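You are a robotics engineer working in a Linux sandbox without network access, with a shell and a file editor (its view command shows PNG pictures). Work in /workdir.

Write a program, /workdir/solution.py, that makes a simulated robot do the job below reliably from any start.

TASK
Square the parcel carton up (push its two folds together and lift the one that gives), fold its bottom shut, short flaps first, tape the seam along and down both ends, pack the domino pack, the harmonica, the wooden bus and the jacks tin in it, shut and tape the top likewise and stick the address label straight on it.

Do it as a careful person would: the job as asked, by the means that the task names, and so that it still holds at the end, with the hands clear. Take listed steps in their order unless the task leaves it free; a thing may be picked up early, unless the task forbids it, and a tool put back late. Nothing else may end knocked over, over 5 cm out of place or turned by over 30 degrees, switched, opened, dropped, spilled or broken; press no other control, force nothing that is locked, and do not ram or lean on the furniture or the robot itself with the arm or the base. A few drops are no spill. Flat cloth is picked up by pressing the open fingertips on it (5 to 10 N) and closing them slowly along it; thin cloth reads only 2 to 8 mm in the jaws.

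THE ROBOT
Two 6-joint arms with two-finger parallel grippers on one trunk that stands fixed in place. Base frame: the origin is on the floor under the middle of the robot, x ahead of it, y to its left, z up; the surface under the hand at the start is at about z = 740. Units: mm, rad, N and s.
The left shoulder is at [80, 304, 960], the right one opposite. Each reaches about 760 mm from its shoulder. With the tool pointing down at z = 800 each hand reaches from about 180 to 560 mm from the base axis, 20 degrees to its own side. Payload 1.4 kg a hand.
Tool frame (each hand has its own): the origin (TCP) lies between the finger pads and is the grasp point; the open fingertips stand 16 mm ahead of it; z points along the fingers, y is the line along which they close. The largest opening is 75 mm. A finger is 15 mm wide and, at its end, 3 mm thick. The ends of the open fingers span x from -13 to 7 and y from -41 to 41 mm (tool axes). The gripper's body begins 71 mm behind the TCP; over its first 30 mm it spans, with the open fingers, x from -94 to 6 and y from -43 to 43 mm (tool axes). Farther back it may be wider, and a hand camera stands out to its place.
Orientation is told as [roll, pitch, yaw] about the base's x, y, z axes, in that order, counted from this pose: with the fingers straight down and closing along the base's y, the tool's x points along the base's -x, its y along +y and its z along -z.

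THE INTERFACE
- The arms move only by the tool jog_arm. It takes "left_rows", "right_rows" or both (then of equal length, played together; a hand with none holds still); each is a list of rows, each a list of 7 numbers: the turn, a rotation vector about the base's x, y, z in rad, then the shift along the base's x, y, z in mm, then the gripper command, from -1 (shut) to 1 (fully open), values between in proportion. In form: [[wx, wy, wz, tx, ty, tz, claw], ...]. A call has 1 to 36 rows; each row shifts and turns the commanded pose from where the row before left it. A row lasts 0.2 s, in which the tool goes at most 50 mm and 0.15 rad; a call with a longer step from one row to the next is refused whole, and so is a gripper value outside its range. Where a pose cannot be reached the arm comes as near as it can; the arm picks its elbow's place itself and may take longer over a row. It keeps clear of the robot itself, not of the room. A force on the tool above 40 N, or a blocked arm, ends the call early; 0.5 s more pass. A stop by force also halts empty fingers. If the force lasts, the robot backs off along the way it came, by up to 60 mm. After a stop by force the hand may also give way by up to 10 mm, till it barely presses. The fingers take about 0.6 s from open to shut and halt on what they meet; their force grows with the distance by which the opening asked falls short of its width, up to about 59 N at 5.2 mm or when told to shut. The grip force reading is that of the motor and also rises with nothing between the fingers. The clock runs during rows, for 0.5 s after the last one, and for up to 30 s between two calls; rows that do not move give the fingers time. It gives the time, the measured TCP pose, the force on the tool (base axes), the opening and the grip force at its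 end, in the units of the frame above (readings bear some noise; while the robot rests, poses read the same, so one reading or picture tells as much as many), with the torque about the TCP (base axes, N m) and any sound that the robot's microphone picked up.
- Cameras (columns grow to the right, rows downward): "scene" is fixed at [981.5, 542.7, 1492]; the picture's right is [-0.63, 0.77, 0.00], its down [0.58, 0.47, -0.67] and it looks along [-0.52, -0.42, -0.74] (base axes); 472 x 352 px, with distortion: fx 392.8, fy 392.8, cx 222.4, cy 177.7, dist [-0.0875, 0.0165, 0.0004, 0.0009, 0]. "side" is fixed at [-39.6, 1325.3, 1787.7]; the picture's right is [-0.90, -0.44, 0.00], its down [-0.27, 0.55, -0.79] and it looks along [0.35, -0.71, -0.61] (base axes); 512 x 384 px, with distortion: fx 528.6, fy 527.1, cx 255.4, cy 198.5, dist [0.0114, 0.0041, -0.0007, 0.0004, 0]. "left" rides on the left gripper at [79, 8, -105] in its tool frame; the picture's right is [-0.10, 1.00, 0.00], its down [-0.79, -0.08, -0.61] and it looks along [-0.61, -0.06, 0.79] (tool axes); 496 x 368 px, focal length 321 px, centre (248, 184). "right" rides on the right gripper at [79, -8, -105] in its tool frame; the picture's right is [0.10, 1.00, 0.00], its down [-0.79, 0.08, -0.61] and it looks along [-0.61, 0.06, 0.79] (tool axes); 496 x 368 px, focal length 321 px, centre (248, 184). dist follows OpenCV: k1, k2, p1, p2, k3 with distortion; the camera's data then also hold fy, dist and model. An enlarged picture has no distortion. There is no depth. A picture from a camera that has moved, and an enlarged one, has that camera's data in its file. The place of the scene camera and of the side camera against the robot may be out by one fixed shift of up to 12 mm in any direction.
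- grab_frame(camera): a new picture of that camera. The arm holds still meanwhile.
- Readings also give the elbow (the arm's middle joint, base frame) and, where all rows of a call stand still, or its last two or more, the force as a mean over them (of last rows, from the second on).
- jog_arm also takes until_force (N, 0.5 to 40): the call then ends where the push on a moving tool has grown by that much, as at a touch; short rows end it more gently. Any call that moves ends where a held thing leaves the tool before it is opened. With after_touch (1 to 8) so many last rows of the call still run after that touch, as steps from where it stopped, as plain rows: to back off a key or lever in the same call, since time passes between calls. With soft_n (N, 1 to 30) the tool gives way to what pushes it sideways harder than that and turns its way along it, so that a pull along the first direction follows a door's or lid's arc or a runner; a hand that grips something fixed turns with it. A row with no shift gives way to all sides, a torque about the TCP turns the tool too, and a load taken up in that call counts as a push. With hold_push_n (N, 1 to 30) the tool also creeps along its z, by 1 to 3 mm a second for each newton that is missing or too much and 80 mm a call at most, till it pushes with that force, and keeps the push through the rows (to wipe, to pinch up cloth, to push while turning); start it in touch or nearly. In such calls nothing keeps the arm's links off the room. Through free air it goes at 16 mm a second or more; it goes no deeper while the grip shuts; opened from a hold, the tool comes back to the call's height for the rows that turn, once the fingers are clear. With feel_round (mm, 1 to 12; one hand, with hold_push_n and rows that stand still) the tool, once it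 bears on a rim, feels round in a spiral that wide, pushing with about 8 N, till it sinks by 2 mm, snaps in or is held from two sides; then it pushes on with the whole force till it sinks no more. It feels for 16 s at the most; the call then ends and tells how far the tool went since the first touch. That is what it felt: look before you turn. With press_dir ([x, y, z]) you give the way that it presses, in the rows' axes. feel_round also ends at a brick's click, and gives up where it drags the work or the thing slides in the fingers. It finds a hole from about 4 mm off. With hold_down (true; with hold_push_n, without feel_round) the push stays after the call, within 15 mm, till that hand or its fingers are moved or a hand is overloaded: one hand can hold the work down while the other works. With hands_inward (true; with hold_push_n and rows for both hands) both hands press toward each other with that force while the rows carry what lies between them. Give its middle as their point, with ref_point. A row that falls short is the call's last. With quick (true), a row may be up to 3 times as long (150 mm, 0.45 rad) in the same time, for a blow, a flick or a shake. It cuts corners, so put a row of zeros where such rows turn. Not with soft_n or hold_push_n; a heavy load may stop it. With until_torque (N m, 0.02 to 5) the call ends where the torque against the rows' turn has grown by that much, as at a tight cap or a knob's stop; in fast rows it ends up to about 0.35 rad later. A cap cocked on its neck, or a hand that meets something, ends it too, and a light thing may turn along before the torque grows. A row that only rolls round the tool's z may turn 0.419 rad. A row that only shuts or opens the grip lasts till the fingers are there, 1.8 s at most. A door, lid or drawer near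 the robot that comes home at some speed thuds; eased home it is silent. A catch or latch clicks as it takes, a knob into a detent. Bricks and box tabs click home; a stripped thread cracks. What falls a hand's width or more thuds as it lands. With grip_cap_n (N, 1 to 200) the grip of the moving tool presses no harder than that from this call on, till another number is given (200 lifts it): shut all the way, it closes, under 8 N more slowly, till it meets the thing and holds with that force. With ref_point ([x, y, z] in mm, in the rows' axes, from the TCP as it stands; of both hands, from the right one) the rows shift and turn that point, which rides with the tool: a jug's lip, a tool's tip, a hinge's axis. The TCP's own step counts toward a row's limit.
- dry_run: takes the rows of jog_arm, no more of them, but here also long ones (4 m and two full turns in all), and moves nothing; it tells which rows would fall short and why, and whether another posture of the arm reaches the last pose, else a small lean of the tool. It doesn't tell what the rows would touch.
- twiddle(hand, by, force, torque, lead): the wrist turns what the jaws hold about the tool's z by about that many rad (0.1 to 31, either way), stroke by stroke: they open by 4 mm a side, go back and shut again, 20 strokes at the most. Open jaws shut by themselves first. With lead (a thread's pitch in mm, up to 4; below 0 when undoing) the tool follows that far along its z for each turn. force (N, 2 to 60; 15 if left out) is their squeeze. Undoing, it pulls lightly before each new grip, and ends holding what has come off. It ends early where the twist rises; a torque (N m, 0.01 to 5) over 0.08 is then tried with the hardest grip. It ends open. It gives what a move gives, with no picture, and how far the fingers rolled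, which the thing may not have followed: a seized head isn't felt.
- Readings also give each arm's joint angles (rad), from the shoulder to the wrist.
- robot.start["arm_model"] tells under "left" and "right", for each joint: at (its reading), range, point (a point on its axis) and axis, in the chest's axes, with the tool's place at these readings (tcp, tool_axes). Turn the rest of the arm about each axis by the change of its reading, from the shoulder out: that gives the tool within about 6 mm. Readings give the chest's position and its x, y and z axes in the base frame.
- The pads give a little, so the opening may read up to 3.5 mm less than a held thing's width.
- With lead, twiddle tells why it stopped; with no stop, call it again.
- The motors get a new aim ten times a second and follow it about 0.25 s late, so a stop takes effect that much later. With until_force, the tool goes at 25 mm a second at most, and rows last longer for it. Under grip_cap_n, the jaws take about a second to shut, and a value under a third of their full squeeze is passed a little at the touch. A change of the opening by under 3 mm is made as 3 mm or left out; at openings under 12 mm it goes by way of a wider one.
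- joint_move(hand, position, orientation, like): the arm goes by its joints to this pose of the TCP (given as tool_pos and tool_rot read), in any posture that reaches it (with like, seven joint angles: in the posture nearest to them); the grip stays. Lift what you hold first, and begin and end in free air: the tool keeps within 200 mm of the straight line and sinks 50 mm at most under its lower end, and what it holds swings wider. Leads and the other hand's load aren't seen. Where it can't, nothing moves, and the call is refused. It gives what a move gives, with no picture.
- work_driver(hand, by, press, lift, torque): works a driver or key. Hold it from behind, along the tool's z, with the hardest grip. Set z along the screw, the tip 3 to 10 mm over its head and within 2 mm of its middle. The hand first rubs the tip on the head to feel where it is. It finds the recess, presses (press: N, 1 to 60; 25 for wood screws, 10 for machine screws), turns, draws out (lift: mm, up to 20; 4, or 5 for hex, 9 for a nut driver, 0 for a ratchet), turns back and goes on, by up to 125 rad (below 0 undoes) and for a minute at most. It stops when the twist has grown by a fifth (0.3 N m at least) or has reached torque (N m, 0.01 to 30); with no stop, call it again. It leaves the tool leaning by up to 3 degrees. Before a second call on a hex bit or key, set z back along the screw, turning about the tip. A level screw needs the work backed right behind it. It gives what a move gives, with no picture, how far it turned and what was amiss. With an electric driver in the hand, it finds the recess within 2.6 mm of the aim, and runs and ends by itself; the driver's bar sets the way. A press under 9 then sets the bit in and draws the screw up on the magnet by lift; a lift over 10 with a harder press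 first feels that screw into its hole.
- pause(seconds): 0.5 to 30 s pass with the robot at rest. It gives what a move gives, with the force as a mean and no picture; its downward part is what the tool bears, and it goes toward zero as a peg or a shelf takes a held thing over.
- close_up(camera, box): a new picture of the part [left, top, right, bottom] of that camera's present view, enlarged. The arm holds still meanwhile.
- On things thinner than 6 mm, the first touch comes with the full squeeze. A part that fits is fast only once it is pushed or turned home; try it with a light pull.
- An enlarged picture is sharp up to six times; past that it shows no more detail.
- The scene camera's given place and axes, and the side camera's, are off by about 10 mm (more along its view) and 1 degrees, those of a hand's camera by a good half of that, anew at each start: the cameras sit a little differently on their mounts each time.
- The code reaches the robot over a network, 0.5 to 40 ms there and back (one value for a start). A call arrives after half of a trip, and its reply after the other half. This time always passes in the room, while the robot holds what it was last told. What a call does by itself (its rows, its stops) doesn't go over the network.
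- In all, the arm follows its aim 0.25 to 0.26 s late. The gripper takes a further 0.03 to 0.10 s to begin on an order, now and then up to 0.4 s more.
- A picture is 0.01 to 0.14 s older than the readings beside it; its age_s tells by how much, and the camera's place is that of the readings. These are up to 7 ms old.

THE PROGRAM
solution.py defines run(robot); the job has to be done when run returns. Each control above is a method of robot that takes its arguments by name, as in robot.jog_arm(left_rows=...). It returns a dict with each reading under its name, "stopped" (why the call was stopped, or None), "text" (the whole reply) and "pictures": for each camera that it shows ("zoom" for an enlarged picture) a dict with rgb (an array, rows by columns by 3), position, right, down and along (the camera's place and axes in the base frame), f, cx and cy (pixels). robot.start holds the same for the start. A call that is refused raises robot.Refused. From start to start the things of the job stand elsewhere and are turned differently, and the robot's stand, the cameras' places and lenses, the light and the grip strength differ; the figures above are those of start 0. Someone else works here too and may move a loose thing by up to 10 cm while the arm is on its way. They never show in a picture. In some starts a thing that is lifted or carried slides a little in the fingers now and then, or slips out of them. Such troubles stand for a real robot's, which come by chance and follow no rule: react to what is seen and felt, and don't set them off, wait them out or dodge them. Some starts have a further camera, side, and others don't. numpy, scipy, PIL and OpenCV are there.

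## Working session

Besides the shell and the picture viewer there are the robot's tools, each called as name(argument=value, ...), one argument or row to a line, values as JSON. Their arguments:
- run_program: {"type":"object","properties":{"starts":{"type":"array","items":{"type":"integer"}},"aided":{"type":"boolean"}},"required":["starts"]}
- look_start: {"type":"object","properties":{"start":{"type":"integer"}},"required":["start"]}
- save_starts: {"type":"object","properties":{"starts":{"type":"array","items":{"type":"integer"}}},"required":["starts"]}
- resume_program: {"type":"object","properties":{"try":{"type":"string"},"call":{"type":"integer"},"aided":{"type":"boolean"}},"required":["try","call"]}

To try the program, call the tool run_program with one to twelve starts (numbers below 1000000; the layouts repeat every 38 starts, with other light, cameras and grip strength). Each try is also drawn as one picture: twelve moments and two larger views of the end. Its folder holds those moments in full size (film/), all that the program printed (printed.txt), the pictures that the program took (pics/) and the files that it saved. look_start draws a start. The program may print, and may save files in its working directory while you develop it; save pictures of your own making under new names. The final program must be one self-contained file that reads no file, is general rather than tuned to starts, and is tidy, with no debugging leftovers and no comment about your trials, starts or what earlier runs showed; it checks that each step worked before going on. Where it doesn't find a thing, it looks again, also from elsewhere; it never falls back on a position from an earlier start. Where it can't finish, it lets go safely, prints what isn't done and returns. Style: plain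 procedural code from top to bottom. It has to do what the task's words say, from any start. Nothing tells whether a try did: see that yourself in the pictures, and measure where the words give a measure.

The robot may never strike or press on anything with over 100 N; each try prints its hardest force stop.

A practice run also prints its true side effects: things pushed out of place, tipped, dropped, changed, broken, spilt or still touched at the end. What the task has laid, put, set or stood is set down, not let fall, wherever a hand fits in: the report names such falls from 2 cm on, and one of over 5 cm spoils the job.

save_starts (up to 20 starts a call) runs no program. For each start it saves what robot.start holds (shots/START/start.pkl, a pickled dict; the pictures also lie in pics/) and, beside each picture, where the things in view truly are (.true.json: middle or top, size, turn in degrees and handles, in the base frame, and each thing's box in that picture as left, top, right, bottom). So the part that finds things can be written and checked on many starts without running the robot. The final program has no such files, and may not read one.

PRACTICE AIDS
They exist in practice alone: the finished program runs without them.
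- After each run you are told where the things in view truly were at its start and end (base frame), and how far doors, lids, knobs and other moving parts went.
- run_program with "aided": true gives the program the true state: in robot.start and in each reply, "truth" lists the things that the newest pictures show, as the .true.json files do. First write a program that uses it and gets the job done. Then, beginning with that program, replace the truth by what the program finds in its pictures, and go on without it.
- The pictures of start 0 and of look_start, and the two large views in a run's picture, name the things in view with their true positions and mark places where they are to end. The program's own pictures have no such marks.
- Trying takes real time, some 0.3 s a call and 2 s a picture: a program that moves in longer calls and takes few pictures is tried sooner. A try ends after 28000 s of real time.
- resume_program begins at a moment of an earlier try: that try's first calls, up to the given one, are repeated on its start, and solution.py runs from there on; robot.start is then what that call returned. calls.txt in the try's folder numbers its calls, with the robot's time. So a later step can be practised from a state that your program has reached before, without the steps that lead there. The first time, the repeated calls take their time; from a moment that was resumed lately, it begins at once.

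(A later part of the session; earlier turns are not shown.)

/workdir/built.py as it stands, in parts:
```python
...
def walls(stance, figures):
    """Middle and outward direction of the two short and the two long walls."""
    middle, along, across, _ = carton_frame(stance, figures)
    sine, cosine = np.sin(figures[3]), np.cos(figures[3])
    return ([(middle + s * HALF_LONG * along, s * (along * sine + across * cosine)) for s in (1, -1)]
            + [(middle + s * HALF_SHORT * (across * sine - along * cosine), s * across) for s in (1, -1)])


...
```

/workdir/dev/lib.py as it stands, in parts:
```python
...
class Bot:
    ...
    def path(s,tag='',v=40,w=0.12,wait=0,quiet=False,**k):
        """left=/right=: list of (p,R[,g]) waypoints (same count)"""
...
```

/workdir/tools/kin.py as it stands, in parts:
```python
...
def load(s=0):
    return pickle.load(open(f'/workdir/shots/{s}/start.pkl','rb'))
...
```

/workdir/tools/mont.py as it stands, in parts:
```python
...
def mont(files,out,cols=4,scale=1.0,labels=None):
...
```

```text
truly, parts that move: parcel carton back bottom flap turns from 90 (shut) to 0 (open) degrees: 0 at the start, -5.3 to 90.5 on the way, 90 at the end; parcel carton left bottom flap turns from 90 (shut) to 0 (open) degrees: 0 at the start, -1.2 to 155.9 on the way, 89.7 at the end; parcel carton front bottom flap turns from 90 (shut) to 0 (open) degrees: 0 at the start, -0.7 to 90.4 on the way, 90 at the end; parcel carton back wall turns from 90 (shut) to 0 (open) degrees: 178 at the start, 48.5 to 178 on the way, 92.5 at the end; parcel carton left wall turns from 90 (shut) to 0 (open) degrees: 2 at the start, 2 to 131.5 on the way, 87.5 at the end; parcel carton left top flap turns from 90 (shut) to 0 (open) degrees: 0 at the start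, 0 to 155.7 on the way, 93.1 at the end; parcel carton front top flap turns from 90 (shut) to 0 (open) degrees: 0 at the start, 0 to 90.4 on the way, 90.4 at the end; parcel carton right bottom flap turns from 90 (shut) to 0 (open) degrees: -0 at the start, -0.4 to 156.1 on the way, 89.9 at the end
The label lies 2 degrees off the seam's line.
The parcel is packed, taped and labelled.

start 158: the program ran to its end; ended at 1344 s after 455 calls; force stops 0; side effects: none; picture: runs/114_start158/film.png
truly, at the start (base frame, mm): parcel carton middle [510.0, 103.0, 751.0], turned -89.0 degrees; domino pack middle [319.0, 341.0, 761.0], turned -89.0 degrees; parcel carton inside top [471.0, 102.0, 827.0], turned -89.0 degrees; harmonica middle [435.0, 293.0, 759.0], turned 67.0 degrees; wooden bus middle [640.0, -388.0, 764.0], turned 170.0 degrees; jacks tin middle [488.0, 468.0, 763.0], turned -95.0 degrees; address label middle [575.0, 338.0, 824.0], turned -89.0 degrees; parcel carton back bottom flap middle [429.0, -48.0, 760.0], turned to 0.0 degrees (shut 90.0, open 0.0); parcel carton right bottom flap middle [433.0, -83.0, 753.0], turned to -0.0 degrees (shut 90.0, open 0.0); parcel carton front bottom flap middle [427.0, 101.0, 751.0], turned to 0.0 degrees (shut 90.0, open 0.0); parcel carton left bottom flap middle [430.0, 137.0, 757.0], turned to 0.0 degrees (shut 90.0, open 0.0); parcel carton back wall middle [512.0, -47.0, 760.0], turned to 178.0 degrees (shut 90.0, open 0.0); packing board middle [511.0, 28.0, 744.0], turned -89.0 degrees; parcel carton left wall middle [510.0, 138.0, 757.0], turned to 2.0 degrees (shut 90.0, open 0.0); parcel carton back top flap middle [596.0, -46.0, 760.0], turned to 0.0 degrees (shut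 90.0, open 0.0); parcel carton right top flap middle [593.0, -81.0, 753.0], turned to -0.0 degrees (shut 90.0, open 0.0)
truly, at the end (base frame, mm): parcel carton middle [428.0, -12.0, 796.0], turned 20.0 degrees; domino pack middle [465.0, -86.0, 770.0], turned -159.0 degrees; parcel carton inside top [455.0, -84.0, 757.0], turned 20.0 degrees; harmonica middle [478.0, -122.0, 766.0], turned 21.0 degrees; wooden bus middle [445.0, -44.0, 767.0], turned -158.0 degrees; jacks tin middle [464.0, -79.0, 798.0], turned -120.0 degrees; address label middle [459.0, -54.0, 844.0], turned -71.0 degrees; parcel carton left top flap middle [388.0, -107.0, 836.0], turned to 93.4 degrees (shut 90.0, open 0.0); red tape gun middle [502.0, -271.0, 778.0], turned 1.0 degrees; parcel carton back top flap middle [474.0, -118.0, 842.0], turned to 90.3 degrees (shut 90.0, open 0.0); parcel carton left wall middle [353.0, -122.0, 796.0], turned to 87.4 degrees (shut 90.0, open 0.0); parcel carton back wall middle [487.0, -154.0, 796.0], turned to 92.6 degrees (shut 90.0, open 0.0); label feeder middle [609.0, 339.0, 786.0], turned -89.0 degrees; teal painting shirt middle [481.0, 629.0, 772.0], its own corners (two of the hem, then the upper outer ends) [[396.0, 615.0, 742.0], [473.0, 633.0, 741.0], [529.0, 531.0, 741.0], [424.0, 703.0, 741.0]], the middle of its top edge [571.0, 602.0, 742.0], 20% lying open; parcel carton front top flap middle [441.0, -48.0, 842.0], turned to 90.4 degrees (shut 90.0, open 0.0); parcel carton left bottom flap middle [388.0, -107.0, 754.0], turned to 89.7 degrees (shut 90.0, open 0.0)
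truly, parts that move: parcel carton back bottom flap turns from 90 (shut) to 0 (open) degrees: 0 at the start, -5.3 to 90.4 on the way, 90 at the end; parcel carton right bottom flap turns from 90 (shut) to 0 (open) degrees: -0 at the start, -0.4 to 155.7 on the way, 89.9 at the end; parcel carton front bottom flap turns from 90 (shut) to 0 (open) degrees: 0 at the start, -0.8 to 90.4 on the way, 90 at the end; parcel carton left bottom flap turns from 90 (shut) to 0 (open) degrees: 0 at the start, -2 to 155.9 on the way, 89.7 at the end; parcel carton back wall turns from 90 (shut) to 0 (open) degrees: 178 at the start, 46.4 to 178 on the way, 92.6 at the end; parcel carton left wall turns from 90 (shut) to 0 (open) degrees: 2 at the start, 2 to 133.6 on the way, 87.4 at the end; parcel carton back top flap turns from 90 (shut) to 0 (open) degrees: 0 at the start, -2.1 to 90.4 on the way, 90.3 at the end; parcel carton right top flap turns from 90 (shut) to 0 (open) degrees: -0 at the start, -0.1 to 156 on the way, 93.2 at the end
The carton has slipped from the fingertips.
The label lies 1 degrees off the seam's line.
The parcel is packed, taped and labelled.

start 159: the program ran to its end; ended at 1396 s after 475 calls; force stops 0; side effects: none; picture: runs/114_start159/film.png
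truly, at the start (base frame, mm): domino pack middle [393.0, 511.0, 763.0], turned -15.0 degrees; parcel carton inside top [451.0, 153.0, 827.0], turned -100.0 degrees; harmonica middle [372.0, 359.0, 759.0], turned 104.0 degrees; wooden bus middle [542.0, -334.0, 764.0], turned 3.0 degrees; jacks tin middle [494.0, 369.0, 763.0], turned -81.0 degrees; address label middle [572.0, 405.0, 824.0], turned -89.0 degrees; parcel carton back bottom flap middle [380.0, 14.0, 760.0], turned to 0.0 degrees (shut 90.0, open 0.0); parcel carton back wall middle [462.0, -1.0, 760.0], turned to 178.0 degrees (shut 90.0, open 0.0); parcel carton front bottom flap middle [407.0, 161.0, 751.0], turned to 0.0 degrees (shut 90.0, open 0.0); parcel carton left bottom flap middle [417.0, 195.0, 757.0], turned to 0.0 degrees (shut 90.0, open 0.0); parcel carton back top flap middle [545.0, -16.0, 760.0], turned to 0.0 degrees (shut 90.0, open 0.0); packing board middle [507.0, 94.0, 744.0], turned -89.0 degrees; red tape gun middle [494.0, -207.0, 778.0], turned 3.0 degrees; parcel carton left wall middle [496.0, 181.0, 757.0], turned to 2.0 degrees (shut 90.0, open 0.0); parcel carton front top flap middle [572.0, 131.0, 751.0], turned to 0.0 degrees (shut 90.0, open 0.0); parcel carton left top flap middle [575.0, 166.0, 757.0], turned to 0.0 degrees (shut 90.0, open 0.0)
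truly, at the end (base frame, mm): parcel carton middle [439.0, 54.0, 796.0], turned 17.0 degrees; domino pack middle [467.0, -20.0, 770.0], turned 17.0 degrees; parcel carton inside top [461.0, -20.0, 757.0], turned 17.0 degrees; harmonica middle [479.0, -62.0, 766.0], turned 17.0 degrees; wooden bus middle [452.0, 26.0, 767.0], turned 20.0 degrees; jacks tin middle [471.0, -18.0, 798.0], turned 43.0 degrees; address label middle [458.0, 6.0, 844.0], turned -74.0 degrees; red tape gun middle [490.0, -200.0, 778.0], turned 0.0 degrees; label feeder middle [605.0, 405.0, 786.0], turned -89.0 degrees; parcel carton left top flap middle [393.0, -39.0, 836.0], turned to 93.5 degrees (shut 90.0, open 0.0); parcel carton back top flap middle [479.0, -55.0, 842.0], turned to 90.3 degrees (shut 90.0, open 0.0); parcel carton back wall middle [490.0, -91.0, 796.0], turned to 92.6 degrees (shut 90.0, open 0.0); parcel carton left wall middle [357.0, -51.0, 796.0], turned to 87.4 degrees (shut 90.0, open 0.0); teal painting shirt middle [481.0, 679.0, 772.0], its own corners (two of the hem, then the upper outer ends) [[396.0, 665.0, 742.0], [473.0, 683.0, 741.0], [529.0, 581.0, 741.0], [424.0, 753.0, 741.0]], the middle of its top edge [571.0, 652.0, 742.0], 20% lying open; parcel carton front top flap middle [450.0, 17.0, 842.0], turned to 90.4 degrees (shut 90.0, open 0.0)
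truly, parts that move: parcel carton back bottom flap turns from 90 (shut) to 0 (open) degrees: 0 at the start, -5.3 to 90.4 on the way, 90 at the end; parcel carton back wall turns from 90 (shut) to 0 (open) degrees: 178 at the start, 47.5 to 178 on the way, 92.6 at the end; parcel carton front bottom flap turns from 90 (shut) to 0 (open) degrees: 0 at the start, -0.5 to 90.4 on the way, 90 at the end; parcel carton left bottom flap turns from 90 (shut) to 0 (open) degrees: 0 at the start, -1.3 to 153.8 on the way, 89.7 at the end; parcel carton back top flap turns from 90 (shut) to 0 (open) degrees: 0 at the start, -2.3 to 90.4 on the way, 90.3 at the end; parcel carton left wall turns from 90 (shut) to 0 (open) degrees: 2 at the start, 2 to 132.5 on the way, 87.4 at the end; parcel carton front top flap turns from 90 (shut) to 0 (open) degrees: 0 at the start, 0 to 90.4 on the way, 90.4 at the end; parcel carton left top flap turns from 90 (shut) to 0 (open) degrees: 0 at the start, 0 to 156.4 on the way, 93.5 at the end
Could not tape the top: stopped in row 12 (right hand): the held thing left the tool; the commanded pose is now the measured one
The gun has slipped from the fingers.
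The label lies 1 degrees off the seam's line.
The parcel is packed, taped and labelled.

start 160: the program ran to its end; ended at 1336 s after 459 calls; force stops 0; side effects: none; picture: runs/114_start160/film.png
truly, at the start (base frame, mm): parcel carton middle [460.0, 7.0, 751.0], turned -91.0 degrees; domino pack middle [360.0, 336.0, 763.0], turned -15.0 degrees; parcel carton inside top [420.0, 7.0, 827.0], turned -91.0 degrees; harmonica middle [304.0, 18.0, 759.0], turned 97.0 degrees; wooden bus middle [570.0, -515.0, 764.0], turned -41.0 degrees; jacks tin middle [476.0, 356.0, 763.0], turned 163.0 degrees; address label middle [533.0, 240.0, 824.0], turned -91.0 degrees; parcel carton back bottom flap middle [373.0, -141.0, 760.0], turned to 0.0 degrees (shut 90.0, open 0.0); parcel carton back wall middle [456.0, -143.0, 760.0], turned to 178.0 degrees (shut 90.0, open 0.0); parcel carton front bottom flap middle [376.0, 8.0, 751.0], turned to 0.0 degrees (shut 90.0, open 0.0); packing board middle [458.0, -68.0, 744.0], turned -91.0 degrees; parcel carton left bottom flap middle [381.0, 43.0, 757.0], turned to 0.0 degrees (shut 90.0, open 0.0); teal painting shirt middle [431.0, 529.0, 772.0], its own corners (two of the hem, then the upper outer ends) [[346.0, 515.0, 742.0], [423.0, 533.0, 741.0], [479.0, 431.0, 741.0], [374.0, 603.0, 741.0]], the middle of its top edge [521.0, 502.0, 742.0], 20% lying open; parcel carton left wall middle [461.0, 42.0, 757.0], turned to 2.0 degrees (shut 90.0, open 0.0); parcel carton back top flap middle [540.0, -145.0, 760.0], turned to 0.0 degrees (shut 90.0, open 0.0); parcel carton front top flap middle [544.0, 5.0, 751.0], turned to 0.0 degrees (shut 90.0, open 0.0)
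truly, at the end (base frame, mm): parcel carton middle [442.0, -34.0, 796.0], turned 18.0 degrees; domino pack middle [469.0, -104.0, 770.0], turned 18.0 degrees; parcel carton inside top [466.0, -107.0, 757.0], turned 18.0 degrees; harmonica middle [485.0, -149.0, 766.0], turned -162.0 degrees; wooden bus middle [456.0, -60.0, 767.0], turned 21.0 degrees; jacks tin middle [476.0, -105.0, 798.0], turned 138.0 degrees; address label middle [465.0, -77.0, 844.0], turned -74.0 degrees; red tape gun middle [436.0, -369.0, 778.0], turned -1.0 degrees; teal painting shirt middle [431.0, 529.0, 772.0], its own corners (two of the hem, then the upper outer ends) [[346.0, 515.0, 742.0], [423.0, 533.0, 741.0], [479.0, 431.0, 741.0], [374.0, 603.0, 741.0]], the middle of its top edge [521.0, 502.0, 742.0], 20% lying open; parcel carton left top flap middle [399.0, -127.0, 837.0], turned to 91.0 degrees (shut 90.0, open 0.0); parcel carton left wall middle [363.0, -141.0, 796.0], turned to 87.4 degrees (shut 90.0, open 0.0); parcel carton back top flap middle [484.0, -141.0, 842.0], turned to 90.3 degrees (shut 90.0, open 0.0); parcel carton back wall middle [496.0, -177.0, 796.0], turned to 92.6 degrees (shut 90.0, open 0.0); label feeder middle [566.0, 239.0, 786.0], turned -91.0 degrees; parcel carton front top flap middle [454.0, -70.0, 842.0], turned to 90.3 degrees (shut 90.0, open 0.0); parcel carton left bottom flap middle [399.0, -127.0, 754.0], turned to 89.7 degrees (shut 90.0, open 0.0)
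truly, parts that move: parcel carton back bottom flap turns from 90 (shut) to 0 (open) degrees: 0 at the start, -4.7 to 90.4 on the way, 90 at the end; parcel carton back wall turns from 90 (shut) to 0 (open) degrees: 178 at the start, 50.7 to 178 on the way, 92.6 at the end; parcel carton front bottom flap turns from 90 (shut) to 0 (open) degrees: 0 at the start, -0.6 to 90.4 on the way, 90 at the end; parcel carton left bottom flap turns from 90 (shut) to 0 (open) degrees: 0 at the start, -0.3 to 156 on the way, 89.7 at the end; parcel carton left wall turns from 90 (shut) to 0 (open) degrees: 2 at the start, 2 to 129.3 on the way, 87.4 at the end; parcel carton back top flap turns from 90 (shut) to 0 (open) degrees: 0 at the start, -1.6 to 90.4 on the way, 90.3 at the end; parcel carton front top flap turns from 90 (shut) to 0 (open) degrees: 0 at the start, 0 to 90.3 on the way, 90.3 at the end; parcel carton left top flap turns from 90 (shut) to 0 (open) degrees: 0 at the start, 0 to 152.8 on the way, 91 at the end
The label lies 3 degrees off the seam's line.
The parcel is packed, taped and labelled.

start 161: the program ran to its end; ended at 1322 s after 442 calls; force stops 0; side effects: none; picture: runs/114_start161/film.png
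truly, at the start (base frame, mm): parcel carton middle [500.0, -9.0, 751.0], turned -91.0 degrees; domino pack middle [440.0, 317.0, 763.0], turned -3.0 degrees; parcel carton inside top [460.0, -8.0, 827.0], turned -91.0 degrees; harmonica middle [316.0, 110.0, 758.0], turned -104.0 degrees; wooden bus middle [420.0, -513.0, 764.0], turned -133.0 degrees; jacks tin middle [462.0, 240.0, 763.0], turned -103.0 degrees; address label middle [571.0, 225.0, 824.0], turned -91.0 degrees; parcel carton back bottom flap middle [414.0, -157.0, 760.0], turned to 0.0 degrees (shut 90.0, open 0.0); teal painting shirt middle [481.0, 529.0, 772.0], its own corners (two of the hem, then the upper outer ends) [[396.0, 515.0, 742.0], [473.0, 533.0, 741.0], [529.0, 431.0, 741.0], [424.0, 603.0, 741.0]], the middle of its top edge [571.0, 502.0, 742.0], 20% lying open; parcel carton front bottom flap middle [416.0, -8.0, 751.0], turned to 0.0 degrees (shut 90.0, open 0.0); parcel carton left bottom flap middle [421.0, 27.0, 757.0], turned to 0.0 degrees (shut 90.0, open 0.0); parcel carton right bottom flap middle [417.0, -193.0, 753.0], turned to -0.0 degrees (shut 90.0, open 0.0); parcel carton back wall middle [498.0, -159.0, 760.0], turned to 178.0 degrees (shut 90.0, open 0.0); packing board middle [499.0, -84.0, 744.0], turned -91.0 degrees; parcel carton left wall middle [501.0, 26.0, 757.0], turned to 2.0 degrees (shut 90.0, open 0.0); parcel carton right wall middle [497.0, -194.0, 753.0], turned to 2.0 degrees (shut 90.0, open 0.0)
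truly, at the end (base frame, mm): parcel carton middle [436.0, -25.0, 796.0], turned 20.0 degrees; parcel carton inside top [461.0, -97.0, 757.0], turned 20.0 degrees; harmonica middle [485.0, -138.0, 766.0], turned -160.0 degrees; wooden bus middle [452.0, -57.0, 767.0], turned -157.0 degrees; address label middle [457.0, -69.0, 844.0], turned -72.0 degrees; red tape gun middle [491.0, -387.0, 778.0], turned 0.0 degrees; parcel carton left top flap middle [395.0, -119.0, 836.0], turned to 92.9 degrees (shut 90.0, open 0.0); teal painting shirt middle [481.0, 529.0, 772.0], its own corners (two of the hem, then the upper outer ends) [[396.0, 515.0, 742.0], [473.0, 533.0, 741.0], [529.0, 431.0, 741.0], [424.0, 603.0, 741.0]], the middle of its top edge [571.0, 502.0, 742.0], 20% lying open; parcel carton left wall middle [359.0, -134.0, 796.0], turned to 87.4 degrees (shut 90.0, open 0.0); parcel carton back top flap middle [481.0, -131.0, 842.0], turned to 90.3 degrees (shut 90.0, open 0.0); parcel carton back wall middle [493.0, -167.0, 796.0], turned to 92.6 degrees (shut 90.0, open 0.0); parcel carton front top flap middle [448.0, -61.0, 842.0], turned to 90.4 degrees (shut 90.0, open 0.0); parcel carton left bottom flap middle [395.0, -119.0, 754.0], turned to 89.7 degrees (shut 90.0, open 0.0); label feeder middle [605.0, 225.0, 786.0], turned -91.0 degrees; parcel carton back bottom flap middle [481.0, -131.0, 751.0], turned to 90.0 degrees (shut 90.0, open 0.0); parcel carton right top flap middle [534.0, -72.0, 836.0], turned to 93.0 degrees (shut 90.0, open 0.0)
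truly, parts that move: parcel carton back bottom flap turns from 90 (shut) to 0 (open) degrees: 0 at the start, -5.8 to 90.4 on the way, 90 at the end; parcel carton front bottom flap turns from 90 (shut) to 0 (open) degrees: 0 at the start, -0.9 to 90.4 on the way, 90 at the end; parcel carton left bottom flap turns from 90 (shut) to 0 (open) degrees: 0 at the start, -1.3 to 156 on the way, 89.7 at the end; parcel carton right bottom flap turns from 90 (shut) to 0 (open) degrees: -0 at the start, -0 to 156 on the way, 89.7 at the end; parcel carton back wall turns from 90 (shut) to 0 (open) degrees: 178 at the start, 48.5 to 178 on the way, 92.6 at the end; parcel carton left wall turns from 90 (shut) to 0 (open) degrees: 2 at the start, 2 to 131.5 on the way, 87.4 at the end; parcel carton right wall turns from 90 (shut) to 0 (open) degrees: 2 at the start, 2 to 131.5 on the way, 87.4 at the end; parcel carton back top flap turns from 90 (shut) to 0 (open) degrees: 0 at the start, -1.6 to 90.4 on the way, 90.3 at the end
The label lies 2 degrees off the seam's line.
The parcel is packed, taped and labelled.
```

```bash
cd /workdir; cat tools/ends.py; ls runs/114_start152; ls runs/114_start152/pics | tail -30; ls runs/114_start152/film; head -5 runs/114_start152/calls.txt
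```

```text
"""python tools/ends.py RUNGLOB -> last two program pictures per run (label views)"""
import sys,glob;sys.path.insert(0,'/workdir/tools');import cv2;from mont import mont
ims=[];lab=[]
for d in sorted(glob.glob('/workdir/runs/'+sys.argv[1])):
    fs=sorted(glob.glob(d+'/pics/*.png'))
    for f in fs[-int(sys.argv[2]) if len(sys.argv)>2 else -1:]:
        ims.append(cv2.resize(cv2.imread(f)[:276,62:434],(250,186),interpolation=cv2.INTER_AREA));lab.append(d.split('start')[1])
mont(ims,'/workdir/v/a.png',4,1,lab)
calls.txt
film
film.png
pics
printed.txt
solution.py
403_right.json
403_right.png
410_right.json
410_right.png
415_right.json
415_right.png
421_right.json
421_right.png
423_right.json
423_right.png
450_left.json
450_left.png
451_right.json
451_right.png
457_left.json
457_left.png
462_left.json
462_left.png
465_left.json
465_left.png
476_right.json
476_right.png
494_left.json
494_left.png
495_right.json
495_right.png
509_left.json
509_left.png
510_right.json
510_right.png
00_0s.png
01_39s.png
02_85s.png
03_134s.png
04_206s.png
05_302s.png
06_478s.png
07_675s.png
08_882s.png
09_1039s.png
10_1221s.png
11_1364s.png
1 0.0 s grab_frame
2 0.1 s grab_frame
3 7.5 s jog_arm
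4 7.5 s grab_frame
5 7.6 s grab_frame
```

View /workdir/runs/114_start154/film.png

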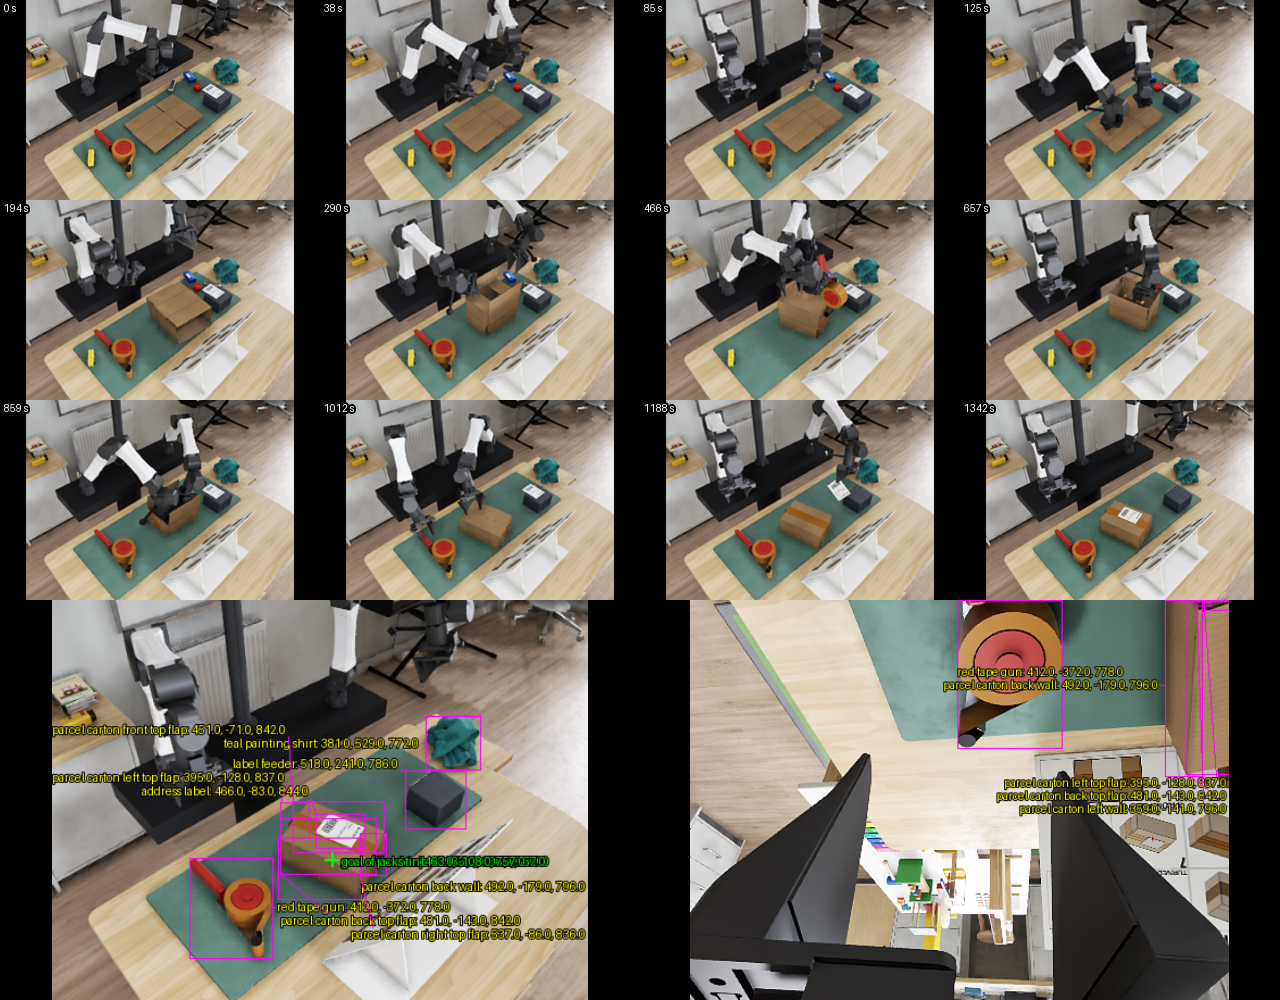

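```bash
cd /workdir; cat runs/114_start152/pics/462_left.json; python3 - <<'E'
import json,glob,numpy as np
for f in sorted(glob.glob('/workdir/runs/114_start152/pics/*.json')):
    j=json.load(open(f));
    k=[x for x in j if 'pos' in x][0]
    n=f.split('/')[-1][:-5]
    if int(n[:3])>170: print(n,np.round(j[k]),np.round(j['along'],2),end=' | ')
E
```

```text
{"position": [155.6, -75.3, 1036.0], "right": [0.1601, 0.987, 0.0122], "down": [0.5905, -0.1057, 0.8001], "along": [0.791, -0.1209, -0.5999], "f": 321.4, "cx": 248.0, "cy": 184.0, "age_s": 0.075}171_left [ 200.  134. 1258.] [ 0.55 -0.27 -0.79] | 172_right [ 301. -286. 1254.] [ 0.11  0.67 -0.74] | 180_right [ 410. -229. 1052.] [ 0.41 -0.17 -0.9 ] | 184_right [ 324. -252.  835.] [ 0.99  0.09 -0.07] | 191_right [ 380.  -66. 1224.] [ 0.55  0.27 -0.79] | 193_right [ 448.  -27. 1184.] [ 0.42  0.16 -0.89] | 223_left [ 315.  189. 1263.] [ 0.09 -0.69 -0.72] | 224_right [ 328. -288. 1262.] [ 0.07  0.72 -0.69] | 229_left [ 528.  250. 1043.] [-0.12 -0.94 -0.33] | 232_left [  97.  -88. 1113.] [ 0.78  0.03 -0.62] | 247_left [ 212.  180. 1180.] [ 0.54 -0.26 -0.8 ] | 248_right [ 315. -236. 1178.] [ 0.19  0.7  -0.69] | 251_left [463. 374. 979.] [-0.14  0.59 -0.79] | 255_left [457. 401. 916.] [-0.14  0.6  -0.79] | 267_left [ 217.  185. 1176.] [ 0.59 -0.31 -0.75] | 268_right [ 314. -235. 1178.] [ 0.2   0.7  -0.69] | 271_right [ 437. -357.  896.] [ 0.93  0.08 -0.35] | 275_right [ 487. -355.  859.] [ 0.93  0.1  -0.34] | 288_right [ 280. -169.  975.] [ 0.65  0.05 -0.76] | 292_right [ 306. -170.  919.] [ 0.64  0.06 -0.77] | 304_left [ 321.  241. 1186.] [ 0.17 -0.72 -0.67] | 305_right [ 310. -235. 1178.] [ 0.2   0.69 -0.69] | 309_left [256. 395. 976.] [ 0.62  0.19 -0.76] | 313_left [280. 404. 919.] [ 0.62  0.19 -0.76] | 325_left [ 323.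  242. 1184.] [ 0.17 -0.71 -0.68] | 326_right [ 314. -234. 1178.] [ 0.2   0.7  -0.68] | 331_left [414. 254. 973.] [ 0.26  0.63 -0.74] | 335_left [429. 273. 919.] [ 0.25  0.63 -0.74] | 348_left [ 322.  241. 1186.] [ 0.17 -0.71 -0.68] | 349_right [ 312. -236. 1178.] [ 0.21  0.7  -0.69] | 358_left [ 342.  246. 1186.] [ 0.17 -0.72 -0.68] | 359_right [ 334. -228. 1178.] [ 0.2   0.7  -0.69] | 367_left [ 352.  250. 1194.] [ 0.09 -0.69 -0.72] | 368_right [ 343. -220. 1178.] [ 0.11  0.68 -0.73] | 378_left [ 369.  188. 1192.] [ 0.09 -0.68 -0.72] | 379_right [ 360. -286. 1177.] [ 0.2   0.69 -0.69] | 390_left [ 259.  124. 1182.] [ 0.54 -0.27 -0.8 ] | 391_right [ 360. -294. 1180.] [ 0.18  0.69 -0.7 ] | 402_left [ 257.  125. 1184.] [ 0.55 -0.27 -0.79] | 403_right [ 361. -293. 1179.] [ 0.19  0.69 -0.7 ] | 410_right [ 406. -223. 1052.] [ 0.4  -0.17 -0.9 ] | 415_right [ 325. -246.  835.] [ 1.    0.07 -0.06] | 421_right [ 438.  -74. 1152.] [ 0.55  0.25 -0.8 ] | 423_right [ 501.  -37. 1109.] [ 0.42  0.15 -0.89] | 450_left [ 369.  179. 1190.] [ 0.1  -0.69 -0.72] | 451_right [ 381. -301. 1189.] [ 0.08  0.71 -0.7 ] | 457_left [605. 225. 970.] [-0.19 -0.92 -0.33] | 462_left [ 156.  -75. 1036.] [ 0.79 -0.12 -0.6 ] | 465_left [ 491.  369. 1092.] [ 0.24  0.23 -0.94] | 476_right [ 350.  -17. 1202.] [ 0.36  0.53 -0.77] | 494_left [ 320.    7. 1147.] [ 0.54 -0.04 -0.84] | 495_right [ 402. -112. 1074.] [ 0.34  0.17 -0.93] | 509_left [ 322.    8. 1146.] [ 0.54 -0.03 -0.84] | 510_right [ 400. -113. 1074.] [ 0.34  0.17 -0.93] | 
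```

```bash
cd /workdir; cat > tools/walls.py <<'E'
"""python tools/walls.py RUNGLOB -> per run: 4 end wall pictures, packed carton, label (unaided runs) -> v/w0.png, v/w1.png"""
import sys,glob,json;sys.path.insert(0,'/workdir/tools');import cv2,numpy as np;from mont import mont
rows=[]
for d in sorted(glob.glob('/workdir/runs/'+sys.argv[1])):
    fs=sorted(glob.glob(d+'/pics/*.json'));J=[(f,json.load(open(f))) for f in fs if 'left' in f or 'right' in f]
    far=[i for i,(f,j) in enumerate(J) if i>20 and 'left' in f and -.55<j['along'][2]<-.1 and j['along'][1]<-.6 and j['position'][2]<1120 and 'left' in J[i+1][0] and J[i+1][1]['position'][0]<260]
    pick=[far[0],far[0]+1,far[-1],far[-1]+1]
    pair=[i for i in range(far[0]+2,far[-1]) if 'left' in J[i][0] and int(J[i+1][0].split('/')[-1][:3])==int(J[i][0].split('/')[-1][:3])+1 and 'right' in J[i+1][0] and J[i][1]['position'][2]>1100]
    single=[i for i in range(far[0]+2,far[-1]) if 'left' in J[i][0] and J[i][1]['position'][2]<1000]
    pick+=[min(i for i in pair if i>max(single))+1,len(J)-2]
    ims=[]
    for n,i in enumerate(pick):
        im=cv2.imread(J[i][0][:-4]+'png');im=im[40:220,128:368] if n<4 else im[10:240,95:401]
        if n<5: im=(255*(im/255.)**.7).astype('u1')
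        ims.append(cv2.resize(im,(164,123),interpolation=cv2.INTER_AREA))
    rows.append((ims,[d.split('start')[1]+(' x%d'%len(far) if len(far)!=2 else '')]+['']*5))
for k in range(0,len(rows),6):
    mont(sum((r[0] for r in rows[k:k+6]),[]),'/workdir/v/w%d.png'%(k//6),6,1,sum((r[1] for r in rows[k:k+6]),[]))
E
python3 tools/walls.py '114_*'
```

```text
(no output)
```

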